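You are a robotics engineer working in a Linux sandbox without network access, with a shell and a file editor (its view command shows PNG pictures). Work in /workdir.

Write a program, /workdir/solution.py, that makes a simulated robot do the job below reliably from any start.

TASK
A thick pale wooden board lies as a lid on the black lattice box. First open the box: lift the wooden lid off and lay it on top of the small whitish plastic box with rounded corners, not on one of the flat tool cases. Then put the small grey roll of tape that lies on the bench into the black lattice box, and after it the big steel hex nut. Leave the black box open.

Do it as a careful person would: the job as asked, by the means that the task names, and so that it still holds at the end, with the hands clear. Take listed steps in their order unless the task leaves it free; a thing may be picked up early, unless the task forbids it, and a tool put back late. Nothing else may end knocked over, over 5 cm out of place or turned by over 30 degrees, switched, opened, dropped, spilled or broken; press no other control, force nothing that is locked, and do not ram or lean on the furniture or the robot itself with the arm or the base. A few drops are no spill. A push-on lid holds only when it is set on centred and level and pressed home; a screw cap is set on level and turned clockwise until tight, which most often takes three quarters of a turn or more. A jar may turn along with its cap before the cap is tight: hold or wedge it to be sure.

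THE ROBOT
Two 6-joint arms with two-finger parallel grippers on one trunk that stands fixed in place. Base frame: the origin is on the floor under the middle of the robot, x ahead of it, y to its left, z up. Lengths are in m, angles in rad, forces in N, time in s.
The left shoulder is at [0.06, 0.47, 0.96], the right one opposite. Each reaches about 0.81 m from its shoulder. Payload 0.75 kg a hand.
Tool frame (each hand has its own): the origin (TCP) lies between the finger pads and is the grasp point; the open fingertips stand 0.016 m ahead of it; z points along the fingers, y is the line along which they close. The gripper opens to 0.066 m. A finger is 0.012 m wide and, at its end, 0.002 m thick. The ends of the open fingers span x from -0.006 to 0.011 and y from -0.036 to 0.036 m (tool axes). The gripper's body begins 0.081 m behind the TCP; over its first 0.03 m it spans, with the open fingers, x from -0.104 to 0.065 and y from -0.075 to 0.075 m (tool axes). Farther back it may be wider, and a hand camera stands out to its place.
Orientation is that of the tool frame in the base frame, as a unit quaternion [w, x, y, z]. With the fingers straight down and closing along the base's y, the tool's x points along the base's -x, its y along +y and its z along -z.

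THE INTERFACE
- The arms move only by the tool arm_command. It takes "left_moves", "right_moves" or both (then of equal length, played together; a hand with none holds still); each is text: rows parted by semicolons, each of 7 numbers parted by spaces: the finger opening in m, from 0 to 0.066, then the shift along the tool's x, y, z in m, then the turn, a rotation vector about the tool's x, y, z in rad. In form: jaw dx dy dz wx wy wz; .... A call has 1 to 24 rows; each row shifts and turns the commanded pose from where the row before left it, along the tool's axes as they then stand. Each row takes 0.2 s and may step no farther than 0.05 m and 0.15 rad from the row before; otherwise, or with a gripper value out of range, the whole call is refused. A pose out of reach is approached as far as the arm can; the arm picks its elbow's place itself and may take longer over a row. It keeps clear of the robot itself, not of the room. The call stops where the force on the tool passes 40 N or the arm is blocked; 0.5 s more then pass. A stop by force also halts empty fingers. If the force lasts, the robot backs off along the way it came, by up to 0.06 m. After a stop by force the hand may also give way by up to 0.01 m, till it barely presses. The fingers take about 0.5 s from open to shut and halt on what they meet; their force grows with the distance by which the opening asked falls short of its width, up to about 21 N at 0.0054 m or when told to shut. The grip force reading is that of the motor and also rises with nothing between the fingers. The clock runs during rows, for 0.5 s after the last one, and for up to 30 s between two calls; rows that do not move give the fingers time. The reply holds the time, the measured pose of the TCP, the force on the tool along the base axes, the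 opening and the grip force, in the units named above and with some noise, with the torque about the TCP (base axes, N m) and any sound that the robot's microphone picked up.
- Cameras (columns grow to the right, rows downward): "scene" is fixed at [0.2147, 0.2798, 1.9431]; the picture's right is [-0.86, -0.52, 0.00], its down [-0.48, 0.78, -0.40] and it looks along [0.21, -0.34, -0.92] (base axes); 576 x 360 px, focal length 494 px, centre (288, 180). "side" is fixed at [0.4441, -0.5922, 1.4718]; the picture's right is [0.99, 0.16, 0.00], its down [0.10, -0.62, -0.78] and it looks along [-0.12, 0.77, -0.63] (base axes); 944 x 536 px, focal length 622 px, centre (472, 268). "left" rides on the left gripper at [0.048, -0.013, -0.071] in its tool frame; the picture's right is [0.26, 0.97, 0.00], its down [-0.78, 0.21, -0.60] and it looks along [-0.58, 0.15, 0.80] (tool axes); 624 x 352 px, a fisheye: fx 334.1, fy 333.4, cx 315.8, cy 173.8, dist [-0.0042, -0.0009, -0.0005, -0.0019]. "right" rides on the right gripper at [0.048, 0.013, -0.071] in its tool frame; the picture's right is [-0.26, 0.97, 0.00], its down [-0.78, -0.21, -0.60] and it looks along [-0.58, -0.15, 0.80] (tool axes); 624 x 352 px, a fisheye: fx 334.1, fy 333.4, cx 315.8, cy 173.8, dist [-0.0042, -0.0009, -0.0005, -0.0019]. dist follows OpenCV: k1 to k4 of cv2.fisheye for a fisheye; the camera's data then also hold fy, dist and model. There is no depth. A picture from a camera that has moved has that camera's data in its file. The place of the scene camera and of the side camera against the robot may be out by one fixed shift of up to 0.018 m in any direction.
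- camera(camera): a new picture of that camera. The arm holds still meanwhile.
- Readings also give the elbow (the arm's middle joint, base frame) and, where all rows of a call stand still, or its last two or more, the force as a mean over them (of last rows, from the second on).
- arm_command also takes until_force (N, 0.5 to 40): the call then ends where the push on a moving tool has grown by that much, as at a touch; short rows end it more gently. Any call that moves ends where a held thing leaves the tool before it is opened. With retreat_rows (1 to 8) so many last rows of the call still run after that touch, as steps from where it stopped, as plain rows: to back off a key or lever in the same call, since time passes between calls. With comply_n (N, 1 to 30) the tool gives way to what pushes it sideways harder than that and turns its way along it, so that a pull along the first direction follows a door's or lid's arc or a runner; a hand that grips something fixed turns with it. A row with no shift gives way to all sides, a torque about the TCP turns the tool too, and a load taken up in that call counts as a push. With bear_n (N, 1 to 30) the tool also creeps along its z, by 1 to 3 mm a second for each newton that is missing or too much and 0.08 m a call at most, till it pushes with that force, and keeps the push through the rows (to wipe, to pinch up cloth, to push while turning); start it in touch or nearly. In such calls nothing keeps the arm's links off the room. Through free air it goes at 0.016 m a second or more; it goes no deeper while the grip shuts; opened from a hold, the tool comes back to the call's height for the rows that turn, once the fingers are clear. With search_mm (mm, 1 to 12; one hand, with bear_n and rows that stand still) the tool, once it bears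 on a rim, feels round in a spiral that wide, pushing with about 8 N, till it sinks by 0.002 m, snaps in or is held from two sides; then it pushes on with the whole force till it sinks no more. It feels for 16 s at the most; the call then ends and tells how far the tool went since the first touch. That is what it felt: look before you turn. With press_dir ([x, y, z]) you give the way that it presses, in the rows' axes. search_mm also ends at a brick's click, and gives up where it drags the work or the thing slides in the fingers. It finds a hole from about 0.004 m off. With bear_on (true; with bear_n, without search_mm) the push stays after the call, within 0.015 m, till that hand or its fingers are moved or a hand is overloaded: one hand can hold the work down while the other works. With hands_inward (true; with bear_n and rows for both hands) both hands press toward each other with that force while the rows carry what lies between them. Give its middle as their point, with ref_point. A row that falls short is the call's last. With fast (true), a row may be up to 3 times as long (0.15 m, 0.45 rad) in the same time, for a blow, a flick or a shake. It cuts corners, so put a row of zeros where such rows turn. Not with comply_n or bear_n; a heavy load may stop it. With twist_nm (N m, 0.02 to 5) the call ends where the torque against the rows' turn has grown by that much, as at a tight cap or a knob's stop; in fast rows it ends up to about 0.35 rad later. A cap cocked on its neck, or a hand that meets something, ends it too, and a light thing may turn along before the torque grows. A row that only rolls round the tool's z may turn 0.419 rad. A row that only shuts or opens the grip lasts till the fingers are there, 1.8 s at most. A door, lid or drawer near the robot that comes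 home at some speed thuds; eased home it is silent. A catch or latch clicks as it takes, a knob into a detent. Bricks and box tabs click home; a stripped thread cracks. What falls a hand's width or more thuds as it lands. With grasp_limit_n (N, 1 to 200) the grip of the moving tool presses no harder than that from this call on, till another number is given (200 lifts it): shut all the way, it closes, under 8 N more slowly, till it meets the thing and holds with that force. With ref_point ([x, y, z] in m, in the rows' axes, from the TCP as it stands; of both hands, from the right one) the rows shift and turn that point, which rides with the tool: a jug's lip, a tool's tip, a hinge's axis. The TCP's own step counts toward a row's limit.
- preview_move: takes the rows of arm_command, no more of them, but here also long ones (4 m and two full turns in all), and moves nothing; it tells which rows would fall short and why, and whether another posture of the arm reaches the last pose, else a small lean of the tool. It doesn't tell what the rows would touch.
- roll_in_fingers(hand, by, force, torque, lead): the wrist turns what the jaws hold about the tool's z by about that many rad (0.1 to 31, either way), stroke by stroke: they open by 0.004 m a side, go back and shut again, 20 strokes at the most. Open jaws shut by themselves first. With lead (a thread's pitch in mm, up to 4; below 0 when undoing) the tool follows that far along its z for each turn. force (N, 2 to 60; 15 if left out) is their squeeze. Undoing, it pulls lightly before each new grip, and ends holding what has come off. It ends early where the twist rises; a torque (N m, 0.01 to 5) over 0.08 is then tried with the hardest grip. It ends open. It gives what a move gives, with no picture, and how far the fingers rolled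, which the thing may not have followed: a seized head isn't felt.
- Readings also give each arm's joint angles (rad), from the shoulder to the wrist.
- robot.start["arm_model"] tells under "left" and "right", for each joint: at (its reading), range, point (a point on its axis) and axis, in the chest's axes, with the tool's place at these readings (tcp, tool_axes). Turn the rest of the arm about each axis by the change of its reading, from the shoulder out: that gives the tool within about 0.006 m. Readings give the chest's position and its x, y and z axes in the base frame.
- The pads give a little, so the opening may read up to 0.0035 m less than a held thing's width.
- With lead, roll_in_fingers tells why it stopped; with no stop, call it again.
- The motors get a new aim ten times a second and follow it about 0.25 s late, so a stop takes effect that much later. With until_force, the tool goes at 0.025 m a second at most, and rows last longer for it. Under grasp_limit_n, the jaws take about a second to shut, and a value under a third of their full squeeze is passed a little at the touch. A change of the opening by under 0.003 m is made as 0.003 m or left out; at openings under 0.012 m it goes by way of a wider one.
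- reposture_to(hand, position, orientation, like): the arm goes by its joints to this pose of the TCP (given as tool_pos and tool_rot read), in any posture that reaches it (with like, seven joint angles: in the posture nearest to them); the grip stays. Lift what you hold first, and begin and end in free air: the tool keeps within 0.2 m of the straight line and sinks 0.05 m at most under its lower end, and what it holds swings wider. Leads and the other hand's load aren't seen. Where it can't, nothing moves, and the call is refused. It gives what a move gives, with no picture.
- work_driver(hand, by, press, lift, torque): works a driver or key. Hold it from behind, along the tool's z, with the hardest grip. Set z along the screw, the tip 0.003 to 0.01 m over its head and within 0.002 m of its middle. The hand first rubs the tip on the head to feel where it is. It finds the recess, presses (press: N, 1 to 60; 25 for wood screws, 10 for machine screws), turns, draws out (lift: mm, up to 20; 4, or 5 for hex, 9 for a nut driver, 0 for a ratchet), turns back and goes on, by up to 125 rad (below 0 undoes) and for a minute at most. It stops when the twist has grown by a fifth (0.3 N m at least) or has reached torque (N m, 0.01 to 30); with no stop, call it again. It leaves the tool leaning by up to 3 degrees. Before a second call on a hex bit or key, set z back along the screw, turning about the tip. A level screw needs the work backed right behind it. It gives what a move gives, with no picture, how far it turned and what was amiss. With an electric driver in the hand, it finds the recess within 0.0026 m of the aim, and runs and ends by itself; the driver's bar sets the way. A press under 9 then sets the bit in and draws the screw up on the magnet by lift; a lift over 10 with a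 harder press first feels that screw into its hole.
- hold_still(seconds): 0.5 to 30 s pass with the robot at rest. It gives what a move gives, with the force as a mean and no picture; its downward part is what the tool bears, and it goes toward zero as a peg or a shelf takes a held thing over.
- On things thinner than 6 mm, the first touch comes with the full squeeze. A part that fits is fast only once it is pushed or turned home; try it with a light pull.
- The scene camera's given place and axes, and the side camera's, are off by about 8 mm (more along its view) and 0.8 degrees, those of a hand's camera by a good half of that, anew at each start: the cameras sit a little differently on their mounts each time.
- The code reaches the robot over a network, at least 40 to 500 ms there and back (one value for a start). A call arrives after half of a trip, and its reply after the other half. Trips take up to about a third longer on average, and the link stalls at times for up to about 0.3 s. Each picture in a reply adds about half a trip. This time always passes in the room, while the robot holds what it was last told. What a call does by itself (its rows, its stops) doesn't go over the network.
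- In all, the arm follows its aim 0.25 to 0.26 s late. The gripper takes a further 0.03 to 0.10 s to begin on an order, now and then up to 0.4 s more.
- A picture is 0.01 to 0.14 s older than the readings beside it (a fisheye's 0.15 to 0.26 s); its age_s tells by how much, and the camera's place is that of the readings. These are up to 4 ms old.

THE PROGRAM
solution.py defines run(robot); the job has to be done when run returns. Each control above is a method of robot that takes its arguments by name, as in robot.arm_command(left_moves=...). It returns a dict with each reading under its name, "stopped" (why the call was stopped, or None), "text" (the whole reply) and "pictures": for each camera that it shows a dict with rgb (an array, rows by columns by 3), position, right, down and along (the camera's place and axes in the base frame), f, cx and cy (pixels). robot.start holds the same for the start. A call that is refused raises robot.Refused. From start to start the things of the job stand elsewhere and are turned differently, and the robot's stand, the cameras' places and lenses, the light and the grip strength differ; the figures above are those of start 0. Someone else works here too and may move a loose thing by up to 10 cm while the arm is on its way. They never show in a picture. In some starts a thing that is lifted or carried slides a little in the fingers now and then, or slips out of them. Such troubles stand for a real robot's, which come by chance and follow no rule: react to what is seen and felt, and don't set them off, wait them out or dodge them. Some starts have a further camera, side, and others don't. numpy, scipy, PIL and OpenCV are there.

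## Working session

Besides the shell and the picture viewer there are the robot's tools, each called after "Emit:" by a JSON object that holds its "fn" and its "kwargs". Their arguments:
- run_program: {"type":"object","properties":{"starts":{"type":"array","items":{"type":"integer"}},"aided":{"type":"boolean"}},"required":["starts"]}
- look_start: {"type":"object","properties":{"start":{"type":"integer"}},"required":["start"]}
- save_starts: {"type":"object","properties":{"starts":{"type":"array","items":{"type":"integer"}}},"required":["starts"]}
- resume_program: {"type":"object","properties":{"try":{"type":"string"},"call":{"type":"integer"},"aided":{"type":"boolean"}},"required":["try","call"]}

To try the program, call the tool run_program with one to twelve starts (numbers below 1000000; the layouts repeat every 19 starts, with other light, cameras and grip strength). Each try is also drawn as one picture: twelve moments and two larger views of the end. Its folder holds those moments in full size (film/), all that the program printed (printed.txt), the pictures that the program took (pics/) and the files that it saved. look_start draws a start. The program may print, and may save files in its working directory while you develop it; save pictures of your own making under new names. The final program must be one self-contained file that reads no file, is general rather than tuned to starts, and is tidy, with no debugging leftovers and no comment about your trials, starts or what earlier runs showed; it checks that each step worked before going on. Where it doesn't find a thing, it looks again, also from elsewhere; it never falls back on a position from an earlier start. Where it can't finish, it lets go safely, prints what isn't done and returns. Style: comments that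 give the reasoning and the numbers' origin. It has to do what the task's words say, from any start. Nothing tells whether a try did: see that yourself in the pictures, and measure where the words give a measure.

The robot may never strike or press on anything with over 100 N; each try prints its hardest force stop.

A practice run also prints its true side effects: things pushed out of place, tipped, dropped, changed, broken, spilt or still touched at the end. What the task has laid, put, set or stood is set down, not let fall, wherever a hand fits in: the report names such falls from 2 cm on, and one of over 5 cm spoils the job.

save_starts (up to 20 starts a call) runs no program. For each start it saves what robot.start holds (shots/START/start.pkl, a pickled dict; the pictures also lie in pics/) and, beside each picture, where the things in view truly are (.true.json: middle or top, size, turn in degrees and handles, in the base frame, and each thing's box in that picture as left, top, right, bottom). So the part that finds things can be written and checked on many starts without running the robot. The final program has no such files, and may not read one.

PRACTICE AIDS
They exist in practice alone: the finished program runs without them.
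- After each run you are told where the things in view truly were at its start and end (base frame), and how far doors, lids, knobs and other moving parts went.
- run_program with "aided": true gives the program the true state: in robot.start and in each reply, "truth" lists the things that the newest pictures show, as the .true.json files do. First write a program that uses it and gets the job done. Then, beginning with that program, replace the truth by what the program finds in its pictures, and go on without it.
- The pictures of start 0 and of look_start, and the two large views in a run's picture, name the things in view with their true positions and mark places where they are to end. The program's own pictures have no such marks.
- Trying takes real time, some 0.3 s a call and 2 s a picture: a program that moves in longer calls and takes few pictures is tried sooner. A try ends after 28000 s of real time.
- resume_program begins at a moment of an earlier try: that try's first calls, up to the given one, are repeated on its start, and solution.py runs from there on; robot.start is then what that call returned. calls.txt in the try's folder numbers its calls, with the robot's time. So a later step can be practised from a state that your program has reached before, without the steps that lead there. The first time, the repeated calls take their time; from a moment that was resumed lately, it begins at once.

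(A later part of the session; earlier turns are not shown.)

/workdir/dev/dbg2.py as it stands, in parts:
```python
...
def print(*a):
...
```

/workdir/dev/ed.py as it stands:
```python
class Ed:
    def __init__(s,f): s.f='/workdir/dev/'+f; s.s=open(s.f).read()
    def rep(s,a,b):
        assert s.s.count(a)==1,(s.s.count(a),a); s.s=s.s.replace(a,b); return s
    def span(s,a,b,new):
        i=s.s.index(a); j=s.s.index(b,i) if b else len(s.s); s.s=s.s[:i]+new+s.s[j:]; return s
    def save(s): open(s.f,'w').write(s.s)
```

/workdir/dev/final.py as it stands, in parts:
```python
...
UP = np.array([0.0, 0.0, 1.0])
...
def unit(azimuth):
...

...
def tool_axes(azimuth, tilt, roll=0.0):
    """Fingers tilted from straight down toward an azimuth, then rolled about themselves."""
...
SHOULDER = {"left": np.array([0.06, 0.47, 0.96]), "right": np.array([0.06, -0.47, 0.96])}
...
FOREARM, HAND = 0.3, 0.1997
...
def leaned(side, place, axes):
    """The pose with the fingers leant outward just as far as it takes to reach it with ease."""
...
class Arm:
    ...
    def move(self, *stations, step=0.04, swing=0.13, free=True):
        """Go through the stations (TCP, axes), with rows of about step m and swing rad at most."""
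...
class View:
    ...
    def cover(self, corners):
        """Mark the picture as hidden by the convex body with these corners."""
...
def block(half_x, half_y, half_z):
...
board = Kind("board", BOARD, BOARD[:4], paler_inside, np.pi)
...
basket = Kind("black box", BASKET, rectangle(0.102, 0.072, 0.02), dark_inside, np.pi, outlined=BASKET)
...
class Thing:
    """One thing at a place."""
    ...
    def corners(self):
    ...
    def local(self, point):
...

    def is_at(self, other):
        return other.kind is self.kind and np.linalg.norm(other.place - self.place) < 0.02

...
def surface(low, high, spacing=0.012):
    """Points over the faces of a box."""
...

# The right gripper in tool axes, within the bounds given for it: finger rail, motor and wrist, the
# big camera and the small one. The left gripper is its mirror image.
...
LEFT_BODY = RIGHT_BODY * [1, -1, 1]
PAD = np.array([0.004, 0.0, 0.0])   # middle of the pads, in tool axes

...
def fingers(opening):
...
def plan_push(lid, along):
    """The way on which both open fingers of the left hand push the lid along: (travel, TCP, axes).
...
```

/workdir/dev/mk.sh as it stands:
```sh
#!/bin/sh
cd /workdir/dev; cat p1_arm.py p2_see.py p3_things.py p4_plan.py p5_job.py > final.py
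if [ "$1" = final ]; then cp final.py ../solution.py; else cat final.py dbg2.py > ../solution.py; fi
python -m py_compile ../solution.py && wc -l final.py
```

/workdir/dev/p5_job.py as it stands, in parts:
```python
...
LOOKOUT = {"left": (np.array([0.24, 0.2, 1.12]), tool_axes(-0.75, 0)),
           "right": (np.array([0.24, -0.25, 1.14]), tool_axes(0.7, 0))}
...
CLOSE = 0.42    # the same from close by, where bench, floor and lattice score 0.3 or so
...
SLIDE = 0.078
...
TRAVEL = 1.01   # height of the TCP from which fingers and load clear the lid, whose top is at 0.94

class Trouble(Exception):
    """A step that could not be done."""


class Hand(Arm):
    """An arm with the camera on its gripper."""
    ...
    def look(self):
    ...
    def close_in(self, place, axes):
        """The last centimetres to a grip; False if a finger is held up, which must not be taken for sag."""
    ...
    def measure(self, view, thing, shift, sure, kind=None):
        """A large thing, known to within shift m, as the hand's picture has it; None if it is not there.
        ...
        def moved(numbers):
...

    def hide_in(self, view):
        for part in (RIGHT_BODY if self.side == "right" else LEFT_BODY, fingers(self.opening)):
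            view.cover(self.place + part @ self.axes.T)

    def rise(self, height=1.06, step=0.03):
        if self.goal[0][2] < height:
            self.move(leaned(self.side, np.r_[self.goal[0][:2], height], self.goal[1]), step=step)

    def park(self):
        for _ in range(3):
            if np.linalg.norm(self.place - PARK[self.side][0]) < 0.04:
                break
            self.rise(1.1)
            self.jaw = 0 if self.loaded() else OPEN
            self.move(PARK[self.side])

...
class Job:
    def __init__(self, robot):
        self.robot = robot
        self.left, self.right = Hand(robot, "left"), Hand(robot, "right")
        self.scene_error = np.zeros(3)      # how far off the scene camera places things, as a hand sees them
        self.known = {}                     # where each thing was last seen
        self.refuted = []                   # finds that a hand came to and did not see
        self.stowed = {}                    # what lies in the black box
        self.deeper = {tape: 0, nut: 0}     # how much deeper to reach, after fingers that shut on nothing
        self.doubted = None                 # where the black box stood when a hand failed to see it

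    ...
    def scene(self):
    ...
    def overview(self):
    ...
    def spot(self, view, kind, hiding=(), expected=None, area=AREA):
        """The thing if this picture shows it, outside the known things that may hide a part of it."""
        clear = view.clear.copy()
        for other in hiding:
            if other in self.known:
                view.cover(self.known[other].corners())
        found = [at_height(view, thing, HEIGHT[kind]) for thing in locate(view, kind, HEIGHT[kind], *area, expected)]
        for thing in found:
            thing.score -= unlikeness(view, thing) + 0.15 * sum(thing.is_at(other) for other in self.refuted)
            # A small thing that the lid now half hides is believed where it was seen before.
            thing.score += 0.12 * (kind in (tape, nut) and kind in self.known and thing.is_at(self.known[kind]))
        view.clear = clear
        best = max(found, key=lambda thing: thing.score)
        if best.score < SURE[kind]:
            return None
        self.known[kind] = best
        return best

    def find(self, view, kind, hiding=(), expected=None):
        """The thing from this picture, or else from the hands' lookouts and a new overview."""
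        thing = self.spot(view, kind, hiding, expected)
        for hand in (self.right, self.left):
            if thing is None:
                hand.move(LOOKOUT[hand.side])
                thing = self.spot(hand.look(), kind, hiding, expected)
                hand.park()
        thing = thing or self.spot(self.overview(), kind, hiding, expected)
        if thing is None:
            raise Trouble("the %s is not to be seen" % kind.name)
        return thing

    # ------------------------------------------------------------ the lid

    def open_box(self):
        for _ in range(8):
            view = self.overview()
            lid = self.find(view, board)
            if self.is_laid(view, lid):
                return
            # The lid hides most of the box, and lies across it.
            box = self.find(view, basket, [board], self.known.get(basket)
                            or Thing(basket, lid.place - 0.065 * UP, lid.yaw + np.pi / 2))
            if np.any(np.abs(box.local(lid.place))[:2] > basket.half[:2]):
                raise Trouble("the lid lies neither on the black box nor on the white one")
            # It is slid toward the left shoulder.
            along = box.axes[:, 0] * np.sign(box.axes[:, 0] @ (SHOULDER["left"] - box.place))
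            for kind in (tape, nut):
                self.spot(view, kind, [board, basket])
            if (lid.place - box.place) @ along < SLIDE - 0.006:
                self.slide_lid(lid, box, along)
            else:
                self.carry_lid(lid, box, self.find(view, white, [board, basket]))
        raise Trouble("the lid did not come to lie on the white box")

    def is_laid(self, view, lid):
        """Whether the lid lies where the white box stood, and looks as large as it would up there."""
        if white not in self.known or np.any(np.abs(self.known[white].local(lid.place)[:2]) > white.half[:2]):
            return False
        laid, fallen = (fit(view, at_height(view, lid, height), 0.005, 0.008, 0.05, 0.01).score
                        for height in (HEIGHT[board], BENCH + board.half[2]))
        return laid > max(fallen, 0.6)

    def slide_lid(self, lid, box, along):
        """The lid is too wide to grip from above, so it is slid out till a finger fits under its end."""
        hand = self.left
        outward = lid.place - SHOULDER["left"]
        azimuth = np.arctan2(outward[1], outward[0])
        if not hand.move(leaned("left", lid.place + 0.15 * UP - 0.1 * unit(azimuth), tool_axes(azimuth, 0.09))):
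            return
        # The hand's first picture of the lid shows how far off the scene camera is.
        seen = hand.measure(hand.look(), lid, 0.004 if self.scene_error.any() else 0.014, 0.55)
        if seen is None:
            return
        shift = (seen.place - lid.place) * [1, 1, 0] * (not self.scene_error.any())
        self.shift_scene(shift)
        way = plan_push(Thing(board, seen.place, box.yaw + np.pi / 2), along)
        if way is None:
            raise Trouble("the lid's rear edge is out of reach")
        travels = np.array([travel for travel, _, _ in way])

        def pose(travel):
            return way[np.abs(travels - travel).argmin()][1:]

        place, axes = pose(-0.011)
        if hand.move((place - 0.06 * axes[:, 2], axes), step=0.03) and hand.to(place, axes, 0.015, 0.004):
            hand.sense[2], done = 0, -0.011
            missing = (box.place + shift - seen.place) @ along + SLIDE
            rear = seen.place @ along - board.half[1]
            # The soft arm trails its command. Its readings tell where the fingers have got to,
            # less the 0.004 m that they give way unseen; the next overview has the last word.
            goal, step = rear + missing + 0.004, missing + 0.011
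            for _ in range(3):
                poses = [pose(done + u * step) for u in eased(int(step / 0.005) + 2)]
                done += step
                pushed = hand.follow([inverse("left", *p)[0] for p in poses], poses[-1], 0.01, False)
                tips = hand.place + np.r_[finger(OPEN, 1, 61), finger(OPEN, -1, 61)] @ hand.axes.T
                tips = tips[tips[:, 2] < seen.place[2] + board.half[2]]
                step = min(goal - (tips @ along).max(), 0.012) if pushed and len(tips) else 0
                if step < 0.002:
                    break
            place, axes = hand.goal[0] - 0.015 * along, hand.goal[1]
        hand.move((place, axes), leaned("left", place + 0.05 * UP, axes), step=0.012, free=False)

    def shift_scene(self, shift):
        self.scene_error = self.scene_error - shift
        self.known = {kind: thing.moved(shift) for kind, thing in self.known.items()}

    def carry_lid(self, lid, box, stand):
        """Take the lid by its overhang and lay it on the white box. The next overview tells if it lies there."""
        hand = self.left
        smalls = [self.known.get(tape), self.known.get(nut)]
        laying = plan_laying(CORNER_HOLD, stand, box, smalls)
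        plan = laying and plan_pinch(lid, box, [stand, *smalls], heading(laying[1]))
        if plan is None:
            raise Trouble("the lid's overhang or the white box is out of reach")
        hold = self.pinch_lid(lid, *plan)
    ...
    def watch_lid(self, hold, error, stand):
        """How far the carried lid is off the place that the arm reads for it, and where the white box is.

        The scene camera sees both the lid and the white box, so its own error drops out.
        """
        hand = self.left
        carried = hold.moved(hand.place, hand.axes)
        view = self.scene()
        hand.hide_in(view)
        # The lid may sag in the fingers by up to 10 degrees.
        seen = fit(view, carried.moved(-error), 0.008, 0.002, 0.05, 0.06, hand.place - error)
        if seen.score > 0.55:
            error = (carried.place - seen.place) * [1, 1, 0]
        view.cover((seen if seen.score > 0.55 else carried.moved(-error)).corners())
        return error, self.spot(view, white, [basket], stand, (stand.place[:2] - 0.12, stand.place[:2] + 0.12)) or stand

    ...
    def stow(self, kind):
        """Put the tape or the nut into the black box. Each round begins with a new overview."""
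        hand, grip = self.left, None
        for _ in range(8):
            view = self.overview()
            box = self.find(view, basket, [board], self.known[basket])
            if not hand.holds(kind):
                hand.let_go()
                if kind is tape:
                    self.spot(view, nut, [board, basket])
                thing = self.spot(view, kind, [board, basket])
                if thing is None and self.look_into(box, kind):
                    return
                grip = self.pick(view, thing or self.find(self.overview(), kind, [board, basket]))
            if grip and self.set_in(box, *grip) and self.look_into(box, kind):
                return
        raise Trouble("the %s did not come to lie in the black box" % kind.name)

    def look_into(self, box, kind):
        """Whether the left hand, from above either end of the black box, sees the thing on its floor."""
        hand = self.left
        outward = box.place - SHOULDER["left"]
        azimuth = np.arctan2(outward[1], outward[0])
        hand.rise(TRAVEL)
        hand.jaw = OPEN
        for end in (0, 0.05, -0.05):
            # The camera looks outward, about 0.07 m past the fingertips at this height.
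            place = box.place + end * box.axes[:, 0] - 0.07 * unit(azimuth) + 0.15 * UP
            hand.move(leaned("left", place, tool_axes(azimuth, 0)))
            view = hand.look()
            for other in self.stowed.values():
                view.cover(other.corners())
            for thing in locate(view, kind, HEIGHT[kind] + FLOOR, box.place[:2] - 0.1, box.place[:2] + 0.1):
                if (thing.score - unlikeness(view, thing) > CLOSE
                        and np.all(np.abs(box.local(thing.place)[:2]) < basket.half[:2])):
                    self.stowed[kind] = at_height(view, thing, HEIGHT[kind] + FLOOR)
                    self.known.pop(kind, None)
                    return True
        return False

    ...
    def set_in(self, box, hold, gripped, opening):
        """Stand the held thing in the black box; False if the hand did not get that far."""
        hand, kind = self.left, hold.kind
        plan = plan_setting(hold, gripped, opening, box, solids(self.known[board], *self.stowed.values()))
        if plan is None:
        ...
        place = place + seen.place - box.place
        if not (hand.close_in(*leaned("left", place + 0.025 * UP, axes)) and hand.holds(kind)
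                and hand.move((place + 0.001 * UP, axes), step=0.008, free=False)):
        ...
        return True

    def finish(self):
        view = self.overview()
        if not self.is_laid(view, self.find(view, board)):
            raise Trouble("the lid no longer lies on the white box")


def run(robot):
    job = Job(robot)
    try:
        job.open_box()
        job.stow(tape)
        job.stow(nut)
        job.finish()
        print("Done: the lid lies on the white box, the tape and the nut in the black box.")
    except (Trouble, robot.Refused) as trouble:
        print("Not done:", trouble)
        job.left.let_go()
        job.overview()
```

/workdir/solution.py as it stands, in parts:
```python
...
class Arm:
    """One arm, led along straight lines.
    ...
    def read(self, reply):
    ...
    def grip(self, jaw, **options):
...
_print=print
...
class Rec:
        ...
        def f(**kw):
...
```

```bash
cd /workdir/dev; awk '/\[61\] scene/,/\[80\]/' ../runs/031_start107/log.txt | cut -c1-170 | head -30;  python ov.py 031_start107 61 $(awk '/\[61\] scene/,/\[80\]/' ../runs/031_start107/log.txt | grep "\] left" | head -2 | sed 's/.*\[\([0-9]*\)\] left.*/\1/')
```

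```text
  [61] scene stow
      locate(next 0.48) black box [464 187 850] yaw -0 tilt 0 score 0.74 share 1.00 true err [-3  7 -5] yaw -0
      locate(next 0.41) nut [322 145 816] yaw 6 tilt 0 score 0.67 share 1.00 true err [-1  6  0] yaw 15
      locate(next 0.37) tape [339  59 827] yaw 0 tilt 0 score 0.37 share 0.29 true err [-1  9  0] yaw 0
 140.5 look_into l [ 410  222 1005] err [ 2 -4  0] rot 0.9 F [-12  10  -5] jaw 0.0661 q2 1.44
  [63] left look_into
      locate(next 0.27) tape [395  99 829] yaw 0 tilt 0 score 0.28 share 0.85 true err [55 49  2] yaw 0
 143.0 look_into l [ 458  225 1004] err [ 0  0 -1] rot 0.3 F [-17  10  -7] jaw 0.0661 q2 1.23
  [65] left look_into
      locate(next 0.26) tape [362  97 834] yaw 0 tilt 0 score 0.27 share 0.50 true err [22 47  7] yaw 0
 145.9 look_into l [ 356  226 1006] err [-2  0  1] rot 0.8 F [ 15 -10   4] jaw 0.0661 q2 1.64
  [67] left look_into
      locate(next 0.27) tape [557 278 832] yaw 0 tilt 0 score 0.29 share 0.13 true err [217 228   5] yaw 0
 148.7 stow      l [ 358  227 1100] err [0 1 0] rot 0.4 F [-14   9 -11] jaw 0.0661 q2 1.32
 152.6 stow      l [ 239  558 1142] err [-1 -2  2] rot 0.5 F [ -5  -5 -10] jaw 0.0661 q2 1.76
  [70] scene stow
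      locate(next 0.37) tape [339  58 826] yaw 0 tilt 0 score 0.38 share 0.29 true err [-1  8 -1] yaw 0
 157.4 find      r [ 238 -251 1146] err [-2 -1  6] rot 1.7 F [-4 -6 -6] jaw 0.0661 q2 1.53
  [72] right find
      locate(next 0.35) tape [422 -93 828] yaw -0 tilt 0 score 0.35 share 0.63 true err [  82 -143    1] yaw 0
 162.6 find      r [ 201 -523 1136] err [ 1 -3 -4] rot 2.0 F [ -6   5 -11] jaw 0.0661 q2 1.87
 167.0 find      l [ 245  202 1118] err [ 5  2 -2] rot 0.7 F [ -7  12 -11] jaw 0.0661 q2 1.48
  [75] left find
      locate(next 0.37) tape [333  59 833] yaw -0 tilt 0 score 0.75 share 1.00 true err [-7  9  6] yaw 0
 172.2 find      l [ 239  559 1141] err [-1 -1  1] rot 0.4 F [-4 -2 -4] jaw 0.0661 q2 1.76
 180.3 pick      l [ 300   81 1029] err [-3 -1 -1] rot 0.3 F [-6 15 -4] jaw 0.0661 q2 1.44
 183.0 pick      l [303  78 938] err [ 1 -4  2] rot 0.5 F [-1 -2  6] jaw 0.0661 q2 1.64
 184.3 pick      l [304  82 933] err [ 1  0 -3] rot 0.3 F [  6 -14  -2] jaw 0.0661 q2 1.66
  [80] left pick
```

View /workdir/dev/m1.png

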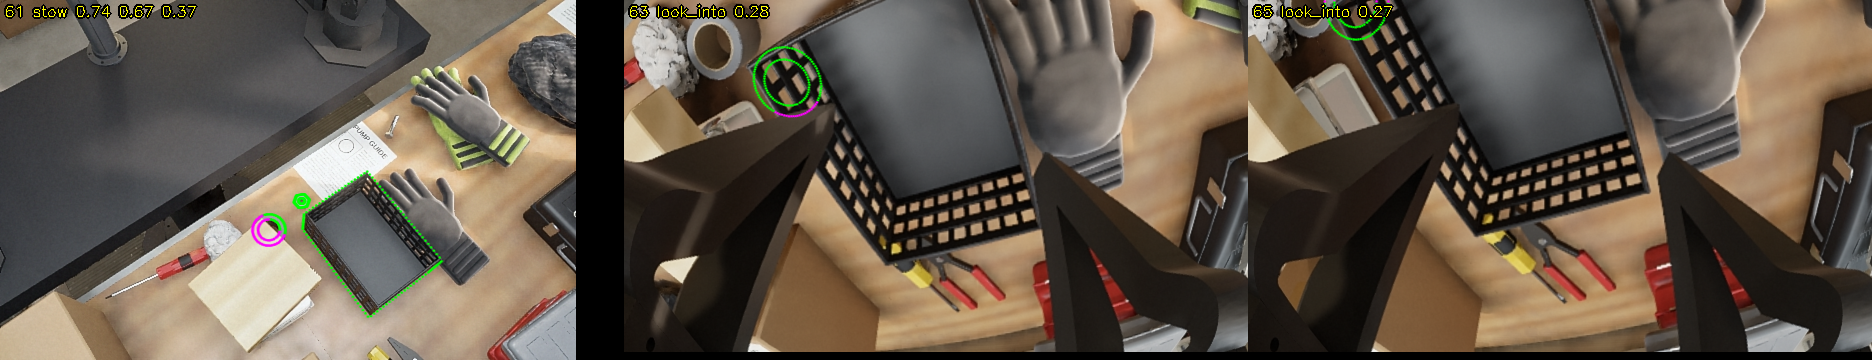

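```bash
cd /workdir/dev; python - <<'E'
from ed import Ed
e=Ed('p5_job.py')
e.span('''    def hide_in(self, view):''','''    def rise(self''','''    def hide_in(self, view):
        """Mark what the arm hides in another camera's picture. Its links are about 0.07 m thick."""
        joints = (SHOULDER[self.side], self.reply[self.side + "_elbow"], self.place - HAND * self.axes[:, 2])
        for start, end in zip(joints, joints[1:]):
            view.cover(np.r_[start + block(0.035, 0.035, 0.035), end + block(0.035, 0.035, 0.035)])
        for part in (GRIPPER, fingers(self.opening)):
            view.cover(self.place + part @ self.axes.T)

''')
e.rep('''            # A small thing that the lid now half hides is believed where it was seen before.
            thing.score += 0.12 * (kind in (tape, nut) and kind in self.known and thing.is_at(self.known[kind]))
''','''            # A thing that is now half hidden is believed where it was seen before.
            thing.score += 0.12 * (kind in self.known and thing.is_at(self.known[kind]))
''')
e.span('''    def find(self, view, kind''','''    # ------------------------------------------------------------ the lid''','''    def find(self, view, kind, *hints):
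        """The thing from this picture, or else from the hands' lookouts and a new overview."""
        thing = self.spot(view, kind, *hints)
        for hand in (self.right, self.left):
            if thing is None:
                hand.move(LOOKOUT[hand.side])
                thing = self.spot(hand.look(), kind, *hints)
                hand.park()
        thing = thing or self.spot(self.overview(), kind, *hints)
        if thing is None:
            raise Trouble("the %s is not to be seen" % kind.name)
        return thing

''')
e.span('''    def open_box(self):''','''    def is_laid(''','''    def open_box(self):
        """Lay the lid on the white box. Each round takes a new overview and does what that shows to be next."""
        for _ in range(12):
            view = self.overview()
            lid = self.find(view, board)
            if self.is_laid(view, lid):
                return
            # The lid hides most of the box, and lies across it.
            box = self.find(view, basket, [board], self.known.get(basket)
                            or Thing(basket, lid.place - 0.065 * UP, lid.yaw + np.pi / 2), around(lid, 0.11))
            if np.any(np.abs(box.local(lid.place))[:2] > basket.half[:2]):
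                raise Trouble("the lid lies neither on the black box nor on the white one")
            for kind in (tape, nut):
                self.spot(view, kind, [board, basket])
            # The lid is slid toward the left shoulder.
            along = box.axes[:, 0] * np.sign(box.axes[:, 0] @ (SHOULDER["left"] - box.place))
            if not self.scene_error.any():
                self.align_scene(lid)
            elif (lid.place - box.place) @ along < SLIDE - 0.006:
                self.slide_lid(lid, box, along)
            else:
                self.carry_lid(lid, box, self.find(view, white, [board, basket]))
        raise Trouble("the lid did not come to lie on the white box")

''')
e.span('''    def slide_lid(self, lid, box, along):''','''        way = plan_push(''','''    def look_at_lid(self, lid, unsure):
        """The lid, known to within so many m, as the left hand sees it from above; None if it is not there."""
        hand = self.left
        azimuth = bearing(lid.place)
        if hand.move(leaned("left", lid.place + 0.15 * UP - 0.1 * unit(azimuth), tool_axes(azimuth, 0.09))):
            return hand.measure(hand.look(), lid, unsure, 0.55)
        return None

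    def align_scene(self, lid):
        """Learn how far off the scene camera is, from where the hand sees the lid, if nobody moved that."""
        seen = self.look_at_lid(lid, 0.014)
        again = seen and self.spot(self.overview(), board)
        if again and again.is_at(lid, 0.004):
            self.scene_error = (lid.place - seen.place) * [1, 1, 0]
            self.known = {kind: thing.moved(-self.scene_error) for kind, thing in self.known.items()}

    def slide_lid(self, lid, box, along):
        """The lid is too wide to grip from above, so it is slid out till a finger fits under its end."""
        hand, seen = self.left, self.look_at_lid(lid, 0.004)
        if seen is None:
            return
''')
e.span('''            hand.sense[2], done = 0, -0.011''','''            for _ in range(3):
                poses''','''            hand.sense[2], done = 0, -0.011
            missing = (box.place - lid.place) @ along + SLIDE
            # The soft arm trails its command. Its readings tell where the fingers have got to,
            # less what they give way unseen; the next overview has the last word.
            goal, step = seen.place @ along - board.half[1] + missing + self.give, missing - done
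''')
e.rep('''            place, axes = hand.goal[0] - 0.015 * along, hand.goal[1]
''','''            # Should this push prove too short, the fingers give way more than was thought.
            self.give = min(self.give + 0.006 * pushed, 0.016)
            place, axes = hand.goal[0] - 0.015 * along, hand.goal[1]
''')
e.span('''    def shift_scene(self, shift):''','''    def carry_lid(''','')
e.rep('''self.spot(view, white, [basket], stand, (stand.place[:2] - 0.12, stand.place[:2] + 0.12)) or stand''','''self.spot(view, white, [basket], stand, around(stand, 0.12)) or stand''')
e.rep('''        outward = box.place - SHOULDER["left"]
        azimuth = np.arctan2(outward[1], outward[0])
        hand.rise(TRAVEL)''','''        azimuth = bearing(box.place)
        hand.rise(TRAVEL)''')
e.rep('box.place[:2] - 0.1, box.place[:2] + 0.1)','*around(box, 0.1))')
e.span('''        view = hand.look()
        view.cover(hold.moved''','''        if not (hand.close_in(*leaned("left", place + 0.025''','''        seen = self.check_box(box, hold)
        # The load and the arm may hide too much of the box. Then two overviews that agree will do instead.
        if seen is None and not (self.doubted and self.doubted.is_at(box, 0.005)):
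            self.doubted = box
            return False
        place = place + (seen or box).place - box.place
''')
e.rep('''    def finish(self):''','''    def check_box(self, box, hold):
        """The black box as the loaded hand above it sees it; None if either camera misses it there."""
        hand, view = self.left, self.scene()
        hand.hide_in(view)
        again = self.spot(view, basket, [board], box, around(box, 0.12))
        if again and not again.is_at(box, 0.01):
            return None
        view = hand.look()
        view.cover(hold.moved(hand.place, hand.axes).corners())
        # From here the lattice's holes are up to 30 pixels wide; left in, a row of them can pass for the rim.
        view.lab = cv2.morphologyEx(view.lab, cv2.MORPH_OPEN, cv2.getStructuringElement(cv2.MORPH_ELLIPSE, (35, 35)))
        return hand.measure(view, box, 0.006, CLOSE)

    def finish(self):''')
e.rep('''        self.deeper = {tape''','''        self.give = 0.004                   # how far the fingers give way, unread, as they push the lid
        self.deeper = {tape''')
e.span('''def run(robot):''',None,'''def run(robot):
    job = Job(robot)
    steps = [("lay the lid on the white box", job.open_box),
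             ("put the tape into the black box", lambda: job.stow(tape)),
             ("put the nut into the black box", lambda: job.stow(nut)),
             ("see that the lid has stayed on the white box", job.finish)]
    try:
        while steps:
            steps[0][1]()
            steps.pop(0)
        print("Done: the lid lies on the white box, the tape and the nut in the black box.")
    except (Trouble, robot.Refused) as trouble:
        print("Gave up, as %s. Not done: %s." % (trouble, "; ".join(name for name, _ in steps)))
        job.give_up()
''')
e.rep('''            raise Trouble("the lid no longer lies on the white box")
''','''            raise Trouble("the lid no longer lies on the white box")

    def give_up(self):
        for way_out in (self.left.let_go, self.left.park, self.right.park):
            try:
                way_out()
            except self.robot.Refused as refusal:
                print("The robot refused:", refusal)
''')
e.rep('''class Trouble(Exception):''','''def around(thing, distance):
    """Two corners of the bench's part that lies within a distance of the thing."""
    return thing.place[:2] - distance, thing.place[:2] + distance


def bearing(place):
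    """Azimuth of a place from the left shoulder."""
    return np.arctan2(*(place - SHOULDER["left"])[1::-1])


class Trouble(Exception):''')
e.save()
e=Ed('p3_things.py')
e.rep('''    def is_at(self, other):
        return other.kind is self.kind and np.linalg.norm(other.place - self.place) < 0.02''','''    def is_at(self, other, within=0.02):
        return other.kind is self.kind and np.linalg.norm(other.place - self.place) < within''').save()
e=Ed('p4_plan.py')
e.span('''# The right gripper in tool axes''','''PAD = np.array''','''# The left gripper in tool axes, within the bounds given for it: finger rail, motor and wrist, the
# big camera with its bracket, and the small camera.
GRIPPER = np.concatenate([surface([-0.022, -0.075, -0.105], [0.022, 0.075, -0.078]),
                          surface([-0.035, -0.035, -0.22], [0.035, 0.035, -0.105], 0.025),
                          surface([-0.104, -0.025, -0.14], [-0.06, 0.025, -0.083], 0.015),
                          surface([-0.06, -0.015, -0.13], [-0.022, 0.015, -0.1], 0.015),
                          surface([0.03, -0.024, -0.09], [0.065, -0.002, -0.066])])
''')
e.s=e.s.replace('LEFT_BODY','GRIPPER'); e.save()
E
grep -n "LEFT_BODY\|RIGHT_BODY" p[1-5]_[a-z]*.py | grep -v old; ./mk.sh; python -m pyflakes final.py 2>&1 | head; grep -n "def carry_lid" -A36 p5_job.py | head -5
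```

```text
1424 final.py
python3.13: No module named pyflakes
297:    def carry_lid(self, lid, box, stand):
298-        """Take the lid by its overhang and lay it on the white box. The next overview tells if it lies there."""
299-        hand = self.left
300-        smalls = [self.known.get(tape), self.known.get(nut)]
301-        laying = plan_laying(CORNER_HOLD, stand, box, smalls)
```

```bash
cd /workdir/dev; python - <<'E'
from ed import Ed
e=Ed('p5_job.py')
e.rep('''            # A thing that is now half hidden is believed where it was seen before.
            thing.score += 0.12 * (kind in self.known and thing.is_at(self.known[kind]))
''','''            # A small thing that the lid now half hides is believed where it was seen before.
            thing.score += 0.12 * (kind in (tape, nut) and kind in self.known and thing.is_at(self.known[kind]))
''')
e.rep('''box = self.find(view, basket, [board], self.known[basket])''','''box = self.find(view, basket, [board], self.known[basket], around(self.known[basket], 0.15))''')
e.save()
E
cat > inj.py <<'E'

import os
_PLAN=eval(open('/workdir/dev/faults.txt').read()) if False else FAULTS
_run2=run
def run(robot):
    T={t['name']:t for t in robot.start['truth']}; w=np.array(T['screw assortment box']['centre'][:2])
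    F=min(_PLAN,key=lambda f:np.linalg.norm(w-f[0]))[1]; _print('FAULTS',F); count={}
    def hit(name):
        count[name]=count.get(name,0)+1; return name in F and count[name]<=F[name][0] and np.r_[F[name][1:],0]
    O={k:getattr(Job,k) for k in('carry_lid','watch_lid','pick','set_in','align_scene','spot','pinch_lid')}; rise=Hand.rise; reach=Arm.reach_out
    def slip(h):
        print('SLIP injected at',h.place); j=h.jaw; h.grip(min(h.opening+.015,.066)); h.grip(0)
    def carry_lid(s,lid,box,stand):
        v=hit('white'); 
        if v is not False: stand=s.known[white]=stand.moved(v)
        return O['carry_lid'](s,lid,box,stand)
    def watch_lid(s,hold,error,stand):
        e,t=O['watch_lid'](s,hold,error,stand)
        if hit('white') is not False: t=s.known[white]=stand
        return e,t
    def pick(s,view,thing):
        v=hit(thing.kind.name)
        r=O['pick'](s,view,thing if v is False else thing.moved(v))
        if r and hit('drop '+thing.kind.name) is not False: slip(s.left)
        return r
    def set_in(s,box,*a):
        v=hit('basket')
        if v is not False: box=s.known[basket]=box.moved(v)
        return O['set_in'](s,box,*a)
    def check_box(s,box,hold,f=Job.check_box):
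        if hit('dropin '+hold.kind.name) is not False: slip(s.left)
        return f(s,box,hold)
    def align_scene(s,lid):
        v=hit('lid'); return O['align_scene'](s,lid if v is False else lid.moved(v))
    def pinch_lid(s,lid,place,*a):
        v=hit('pinch'); return O['pinch_lid'](s,*((lid,place) if v is False else (lid.moved(v),place+v)),*a)
    def reach_out(h,*a):
        if hit('drop lid') is not False: slip(h)
        return reach(h,*a)
    for f in(carry_lid,watch_lid,pick,set_in,align_scene,check_box,pinch_lid): setattr(Job,f.__name__,f)
    Arm.reach_out=reach_out
    _run2(robot)
E
sed -i 's/^_PLAN=.*/_PLAN=FAULTS/' inj.py
cat > faults.py <<'E'
FAULTS=[((.459,-.217),{'white':(3,.05,.06),'drop tape':(1,0,0)}),
((.408,-.162),{'white':(4,.08,0),'drop nut':(1,0,0),'tape':(1,.02,.015)}),
((.455,-.223),{'lid':(1,-.03,0),'dropin tape':(1,0,0),'nut':(1,.0,.06)}),
((.458,-.156),{'white':(3,-.07,.03),'basket':(1,.04,.0),'drop tape':(1,0,0)}),
((.543,-.051),{'pinch':(1,-.03,.02),'tape':(1,-.05,.05),'dropin nut':(1,0,0)}),
((.502,-.117),{'drop lid':(1,0,0),'basket':(1,-.02,.06)}),
((.506,-.143),{'white':(5,0,.06),'drop tape':(1,0,0),'drop nut':(1,0,0)}),
((.548,-.225),{'basket':(1,-.03,-.02),'dropin tape':(1,0,0)}),
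((.435,-.149),{'white':(3,.09,-.03),'nut':(1,.02,-.015),'drop tape':(1,0,0)})]
E
./mk.sh; cat faults.py inj.py >> ../solution.py; python -m py_compile ../solution.py
```

```text
1424 final.py
```

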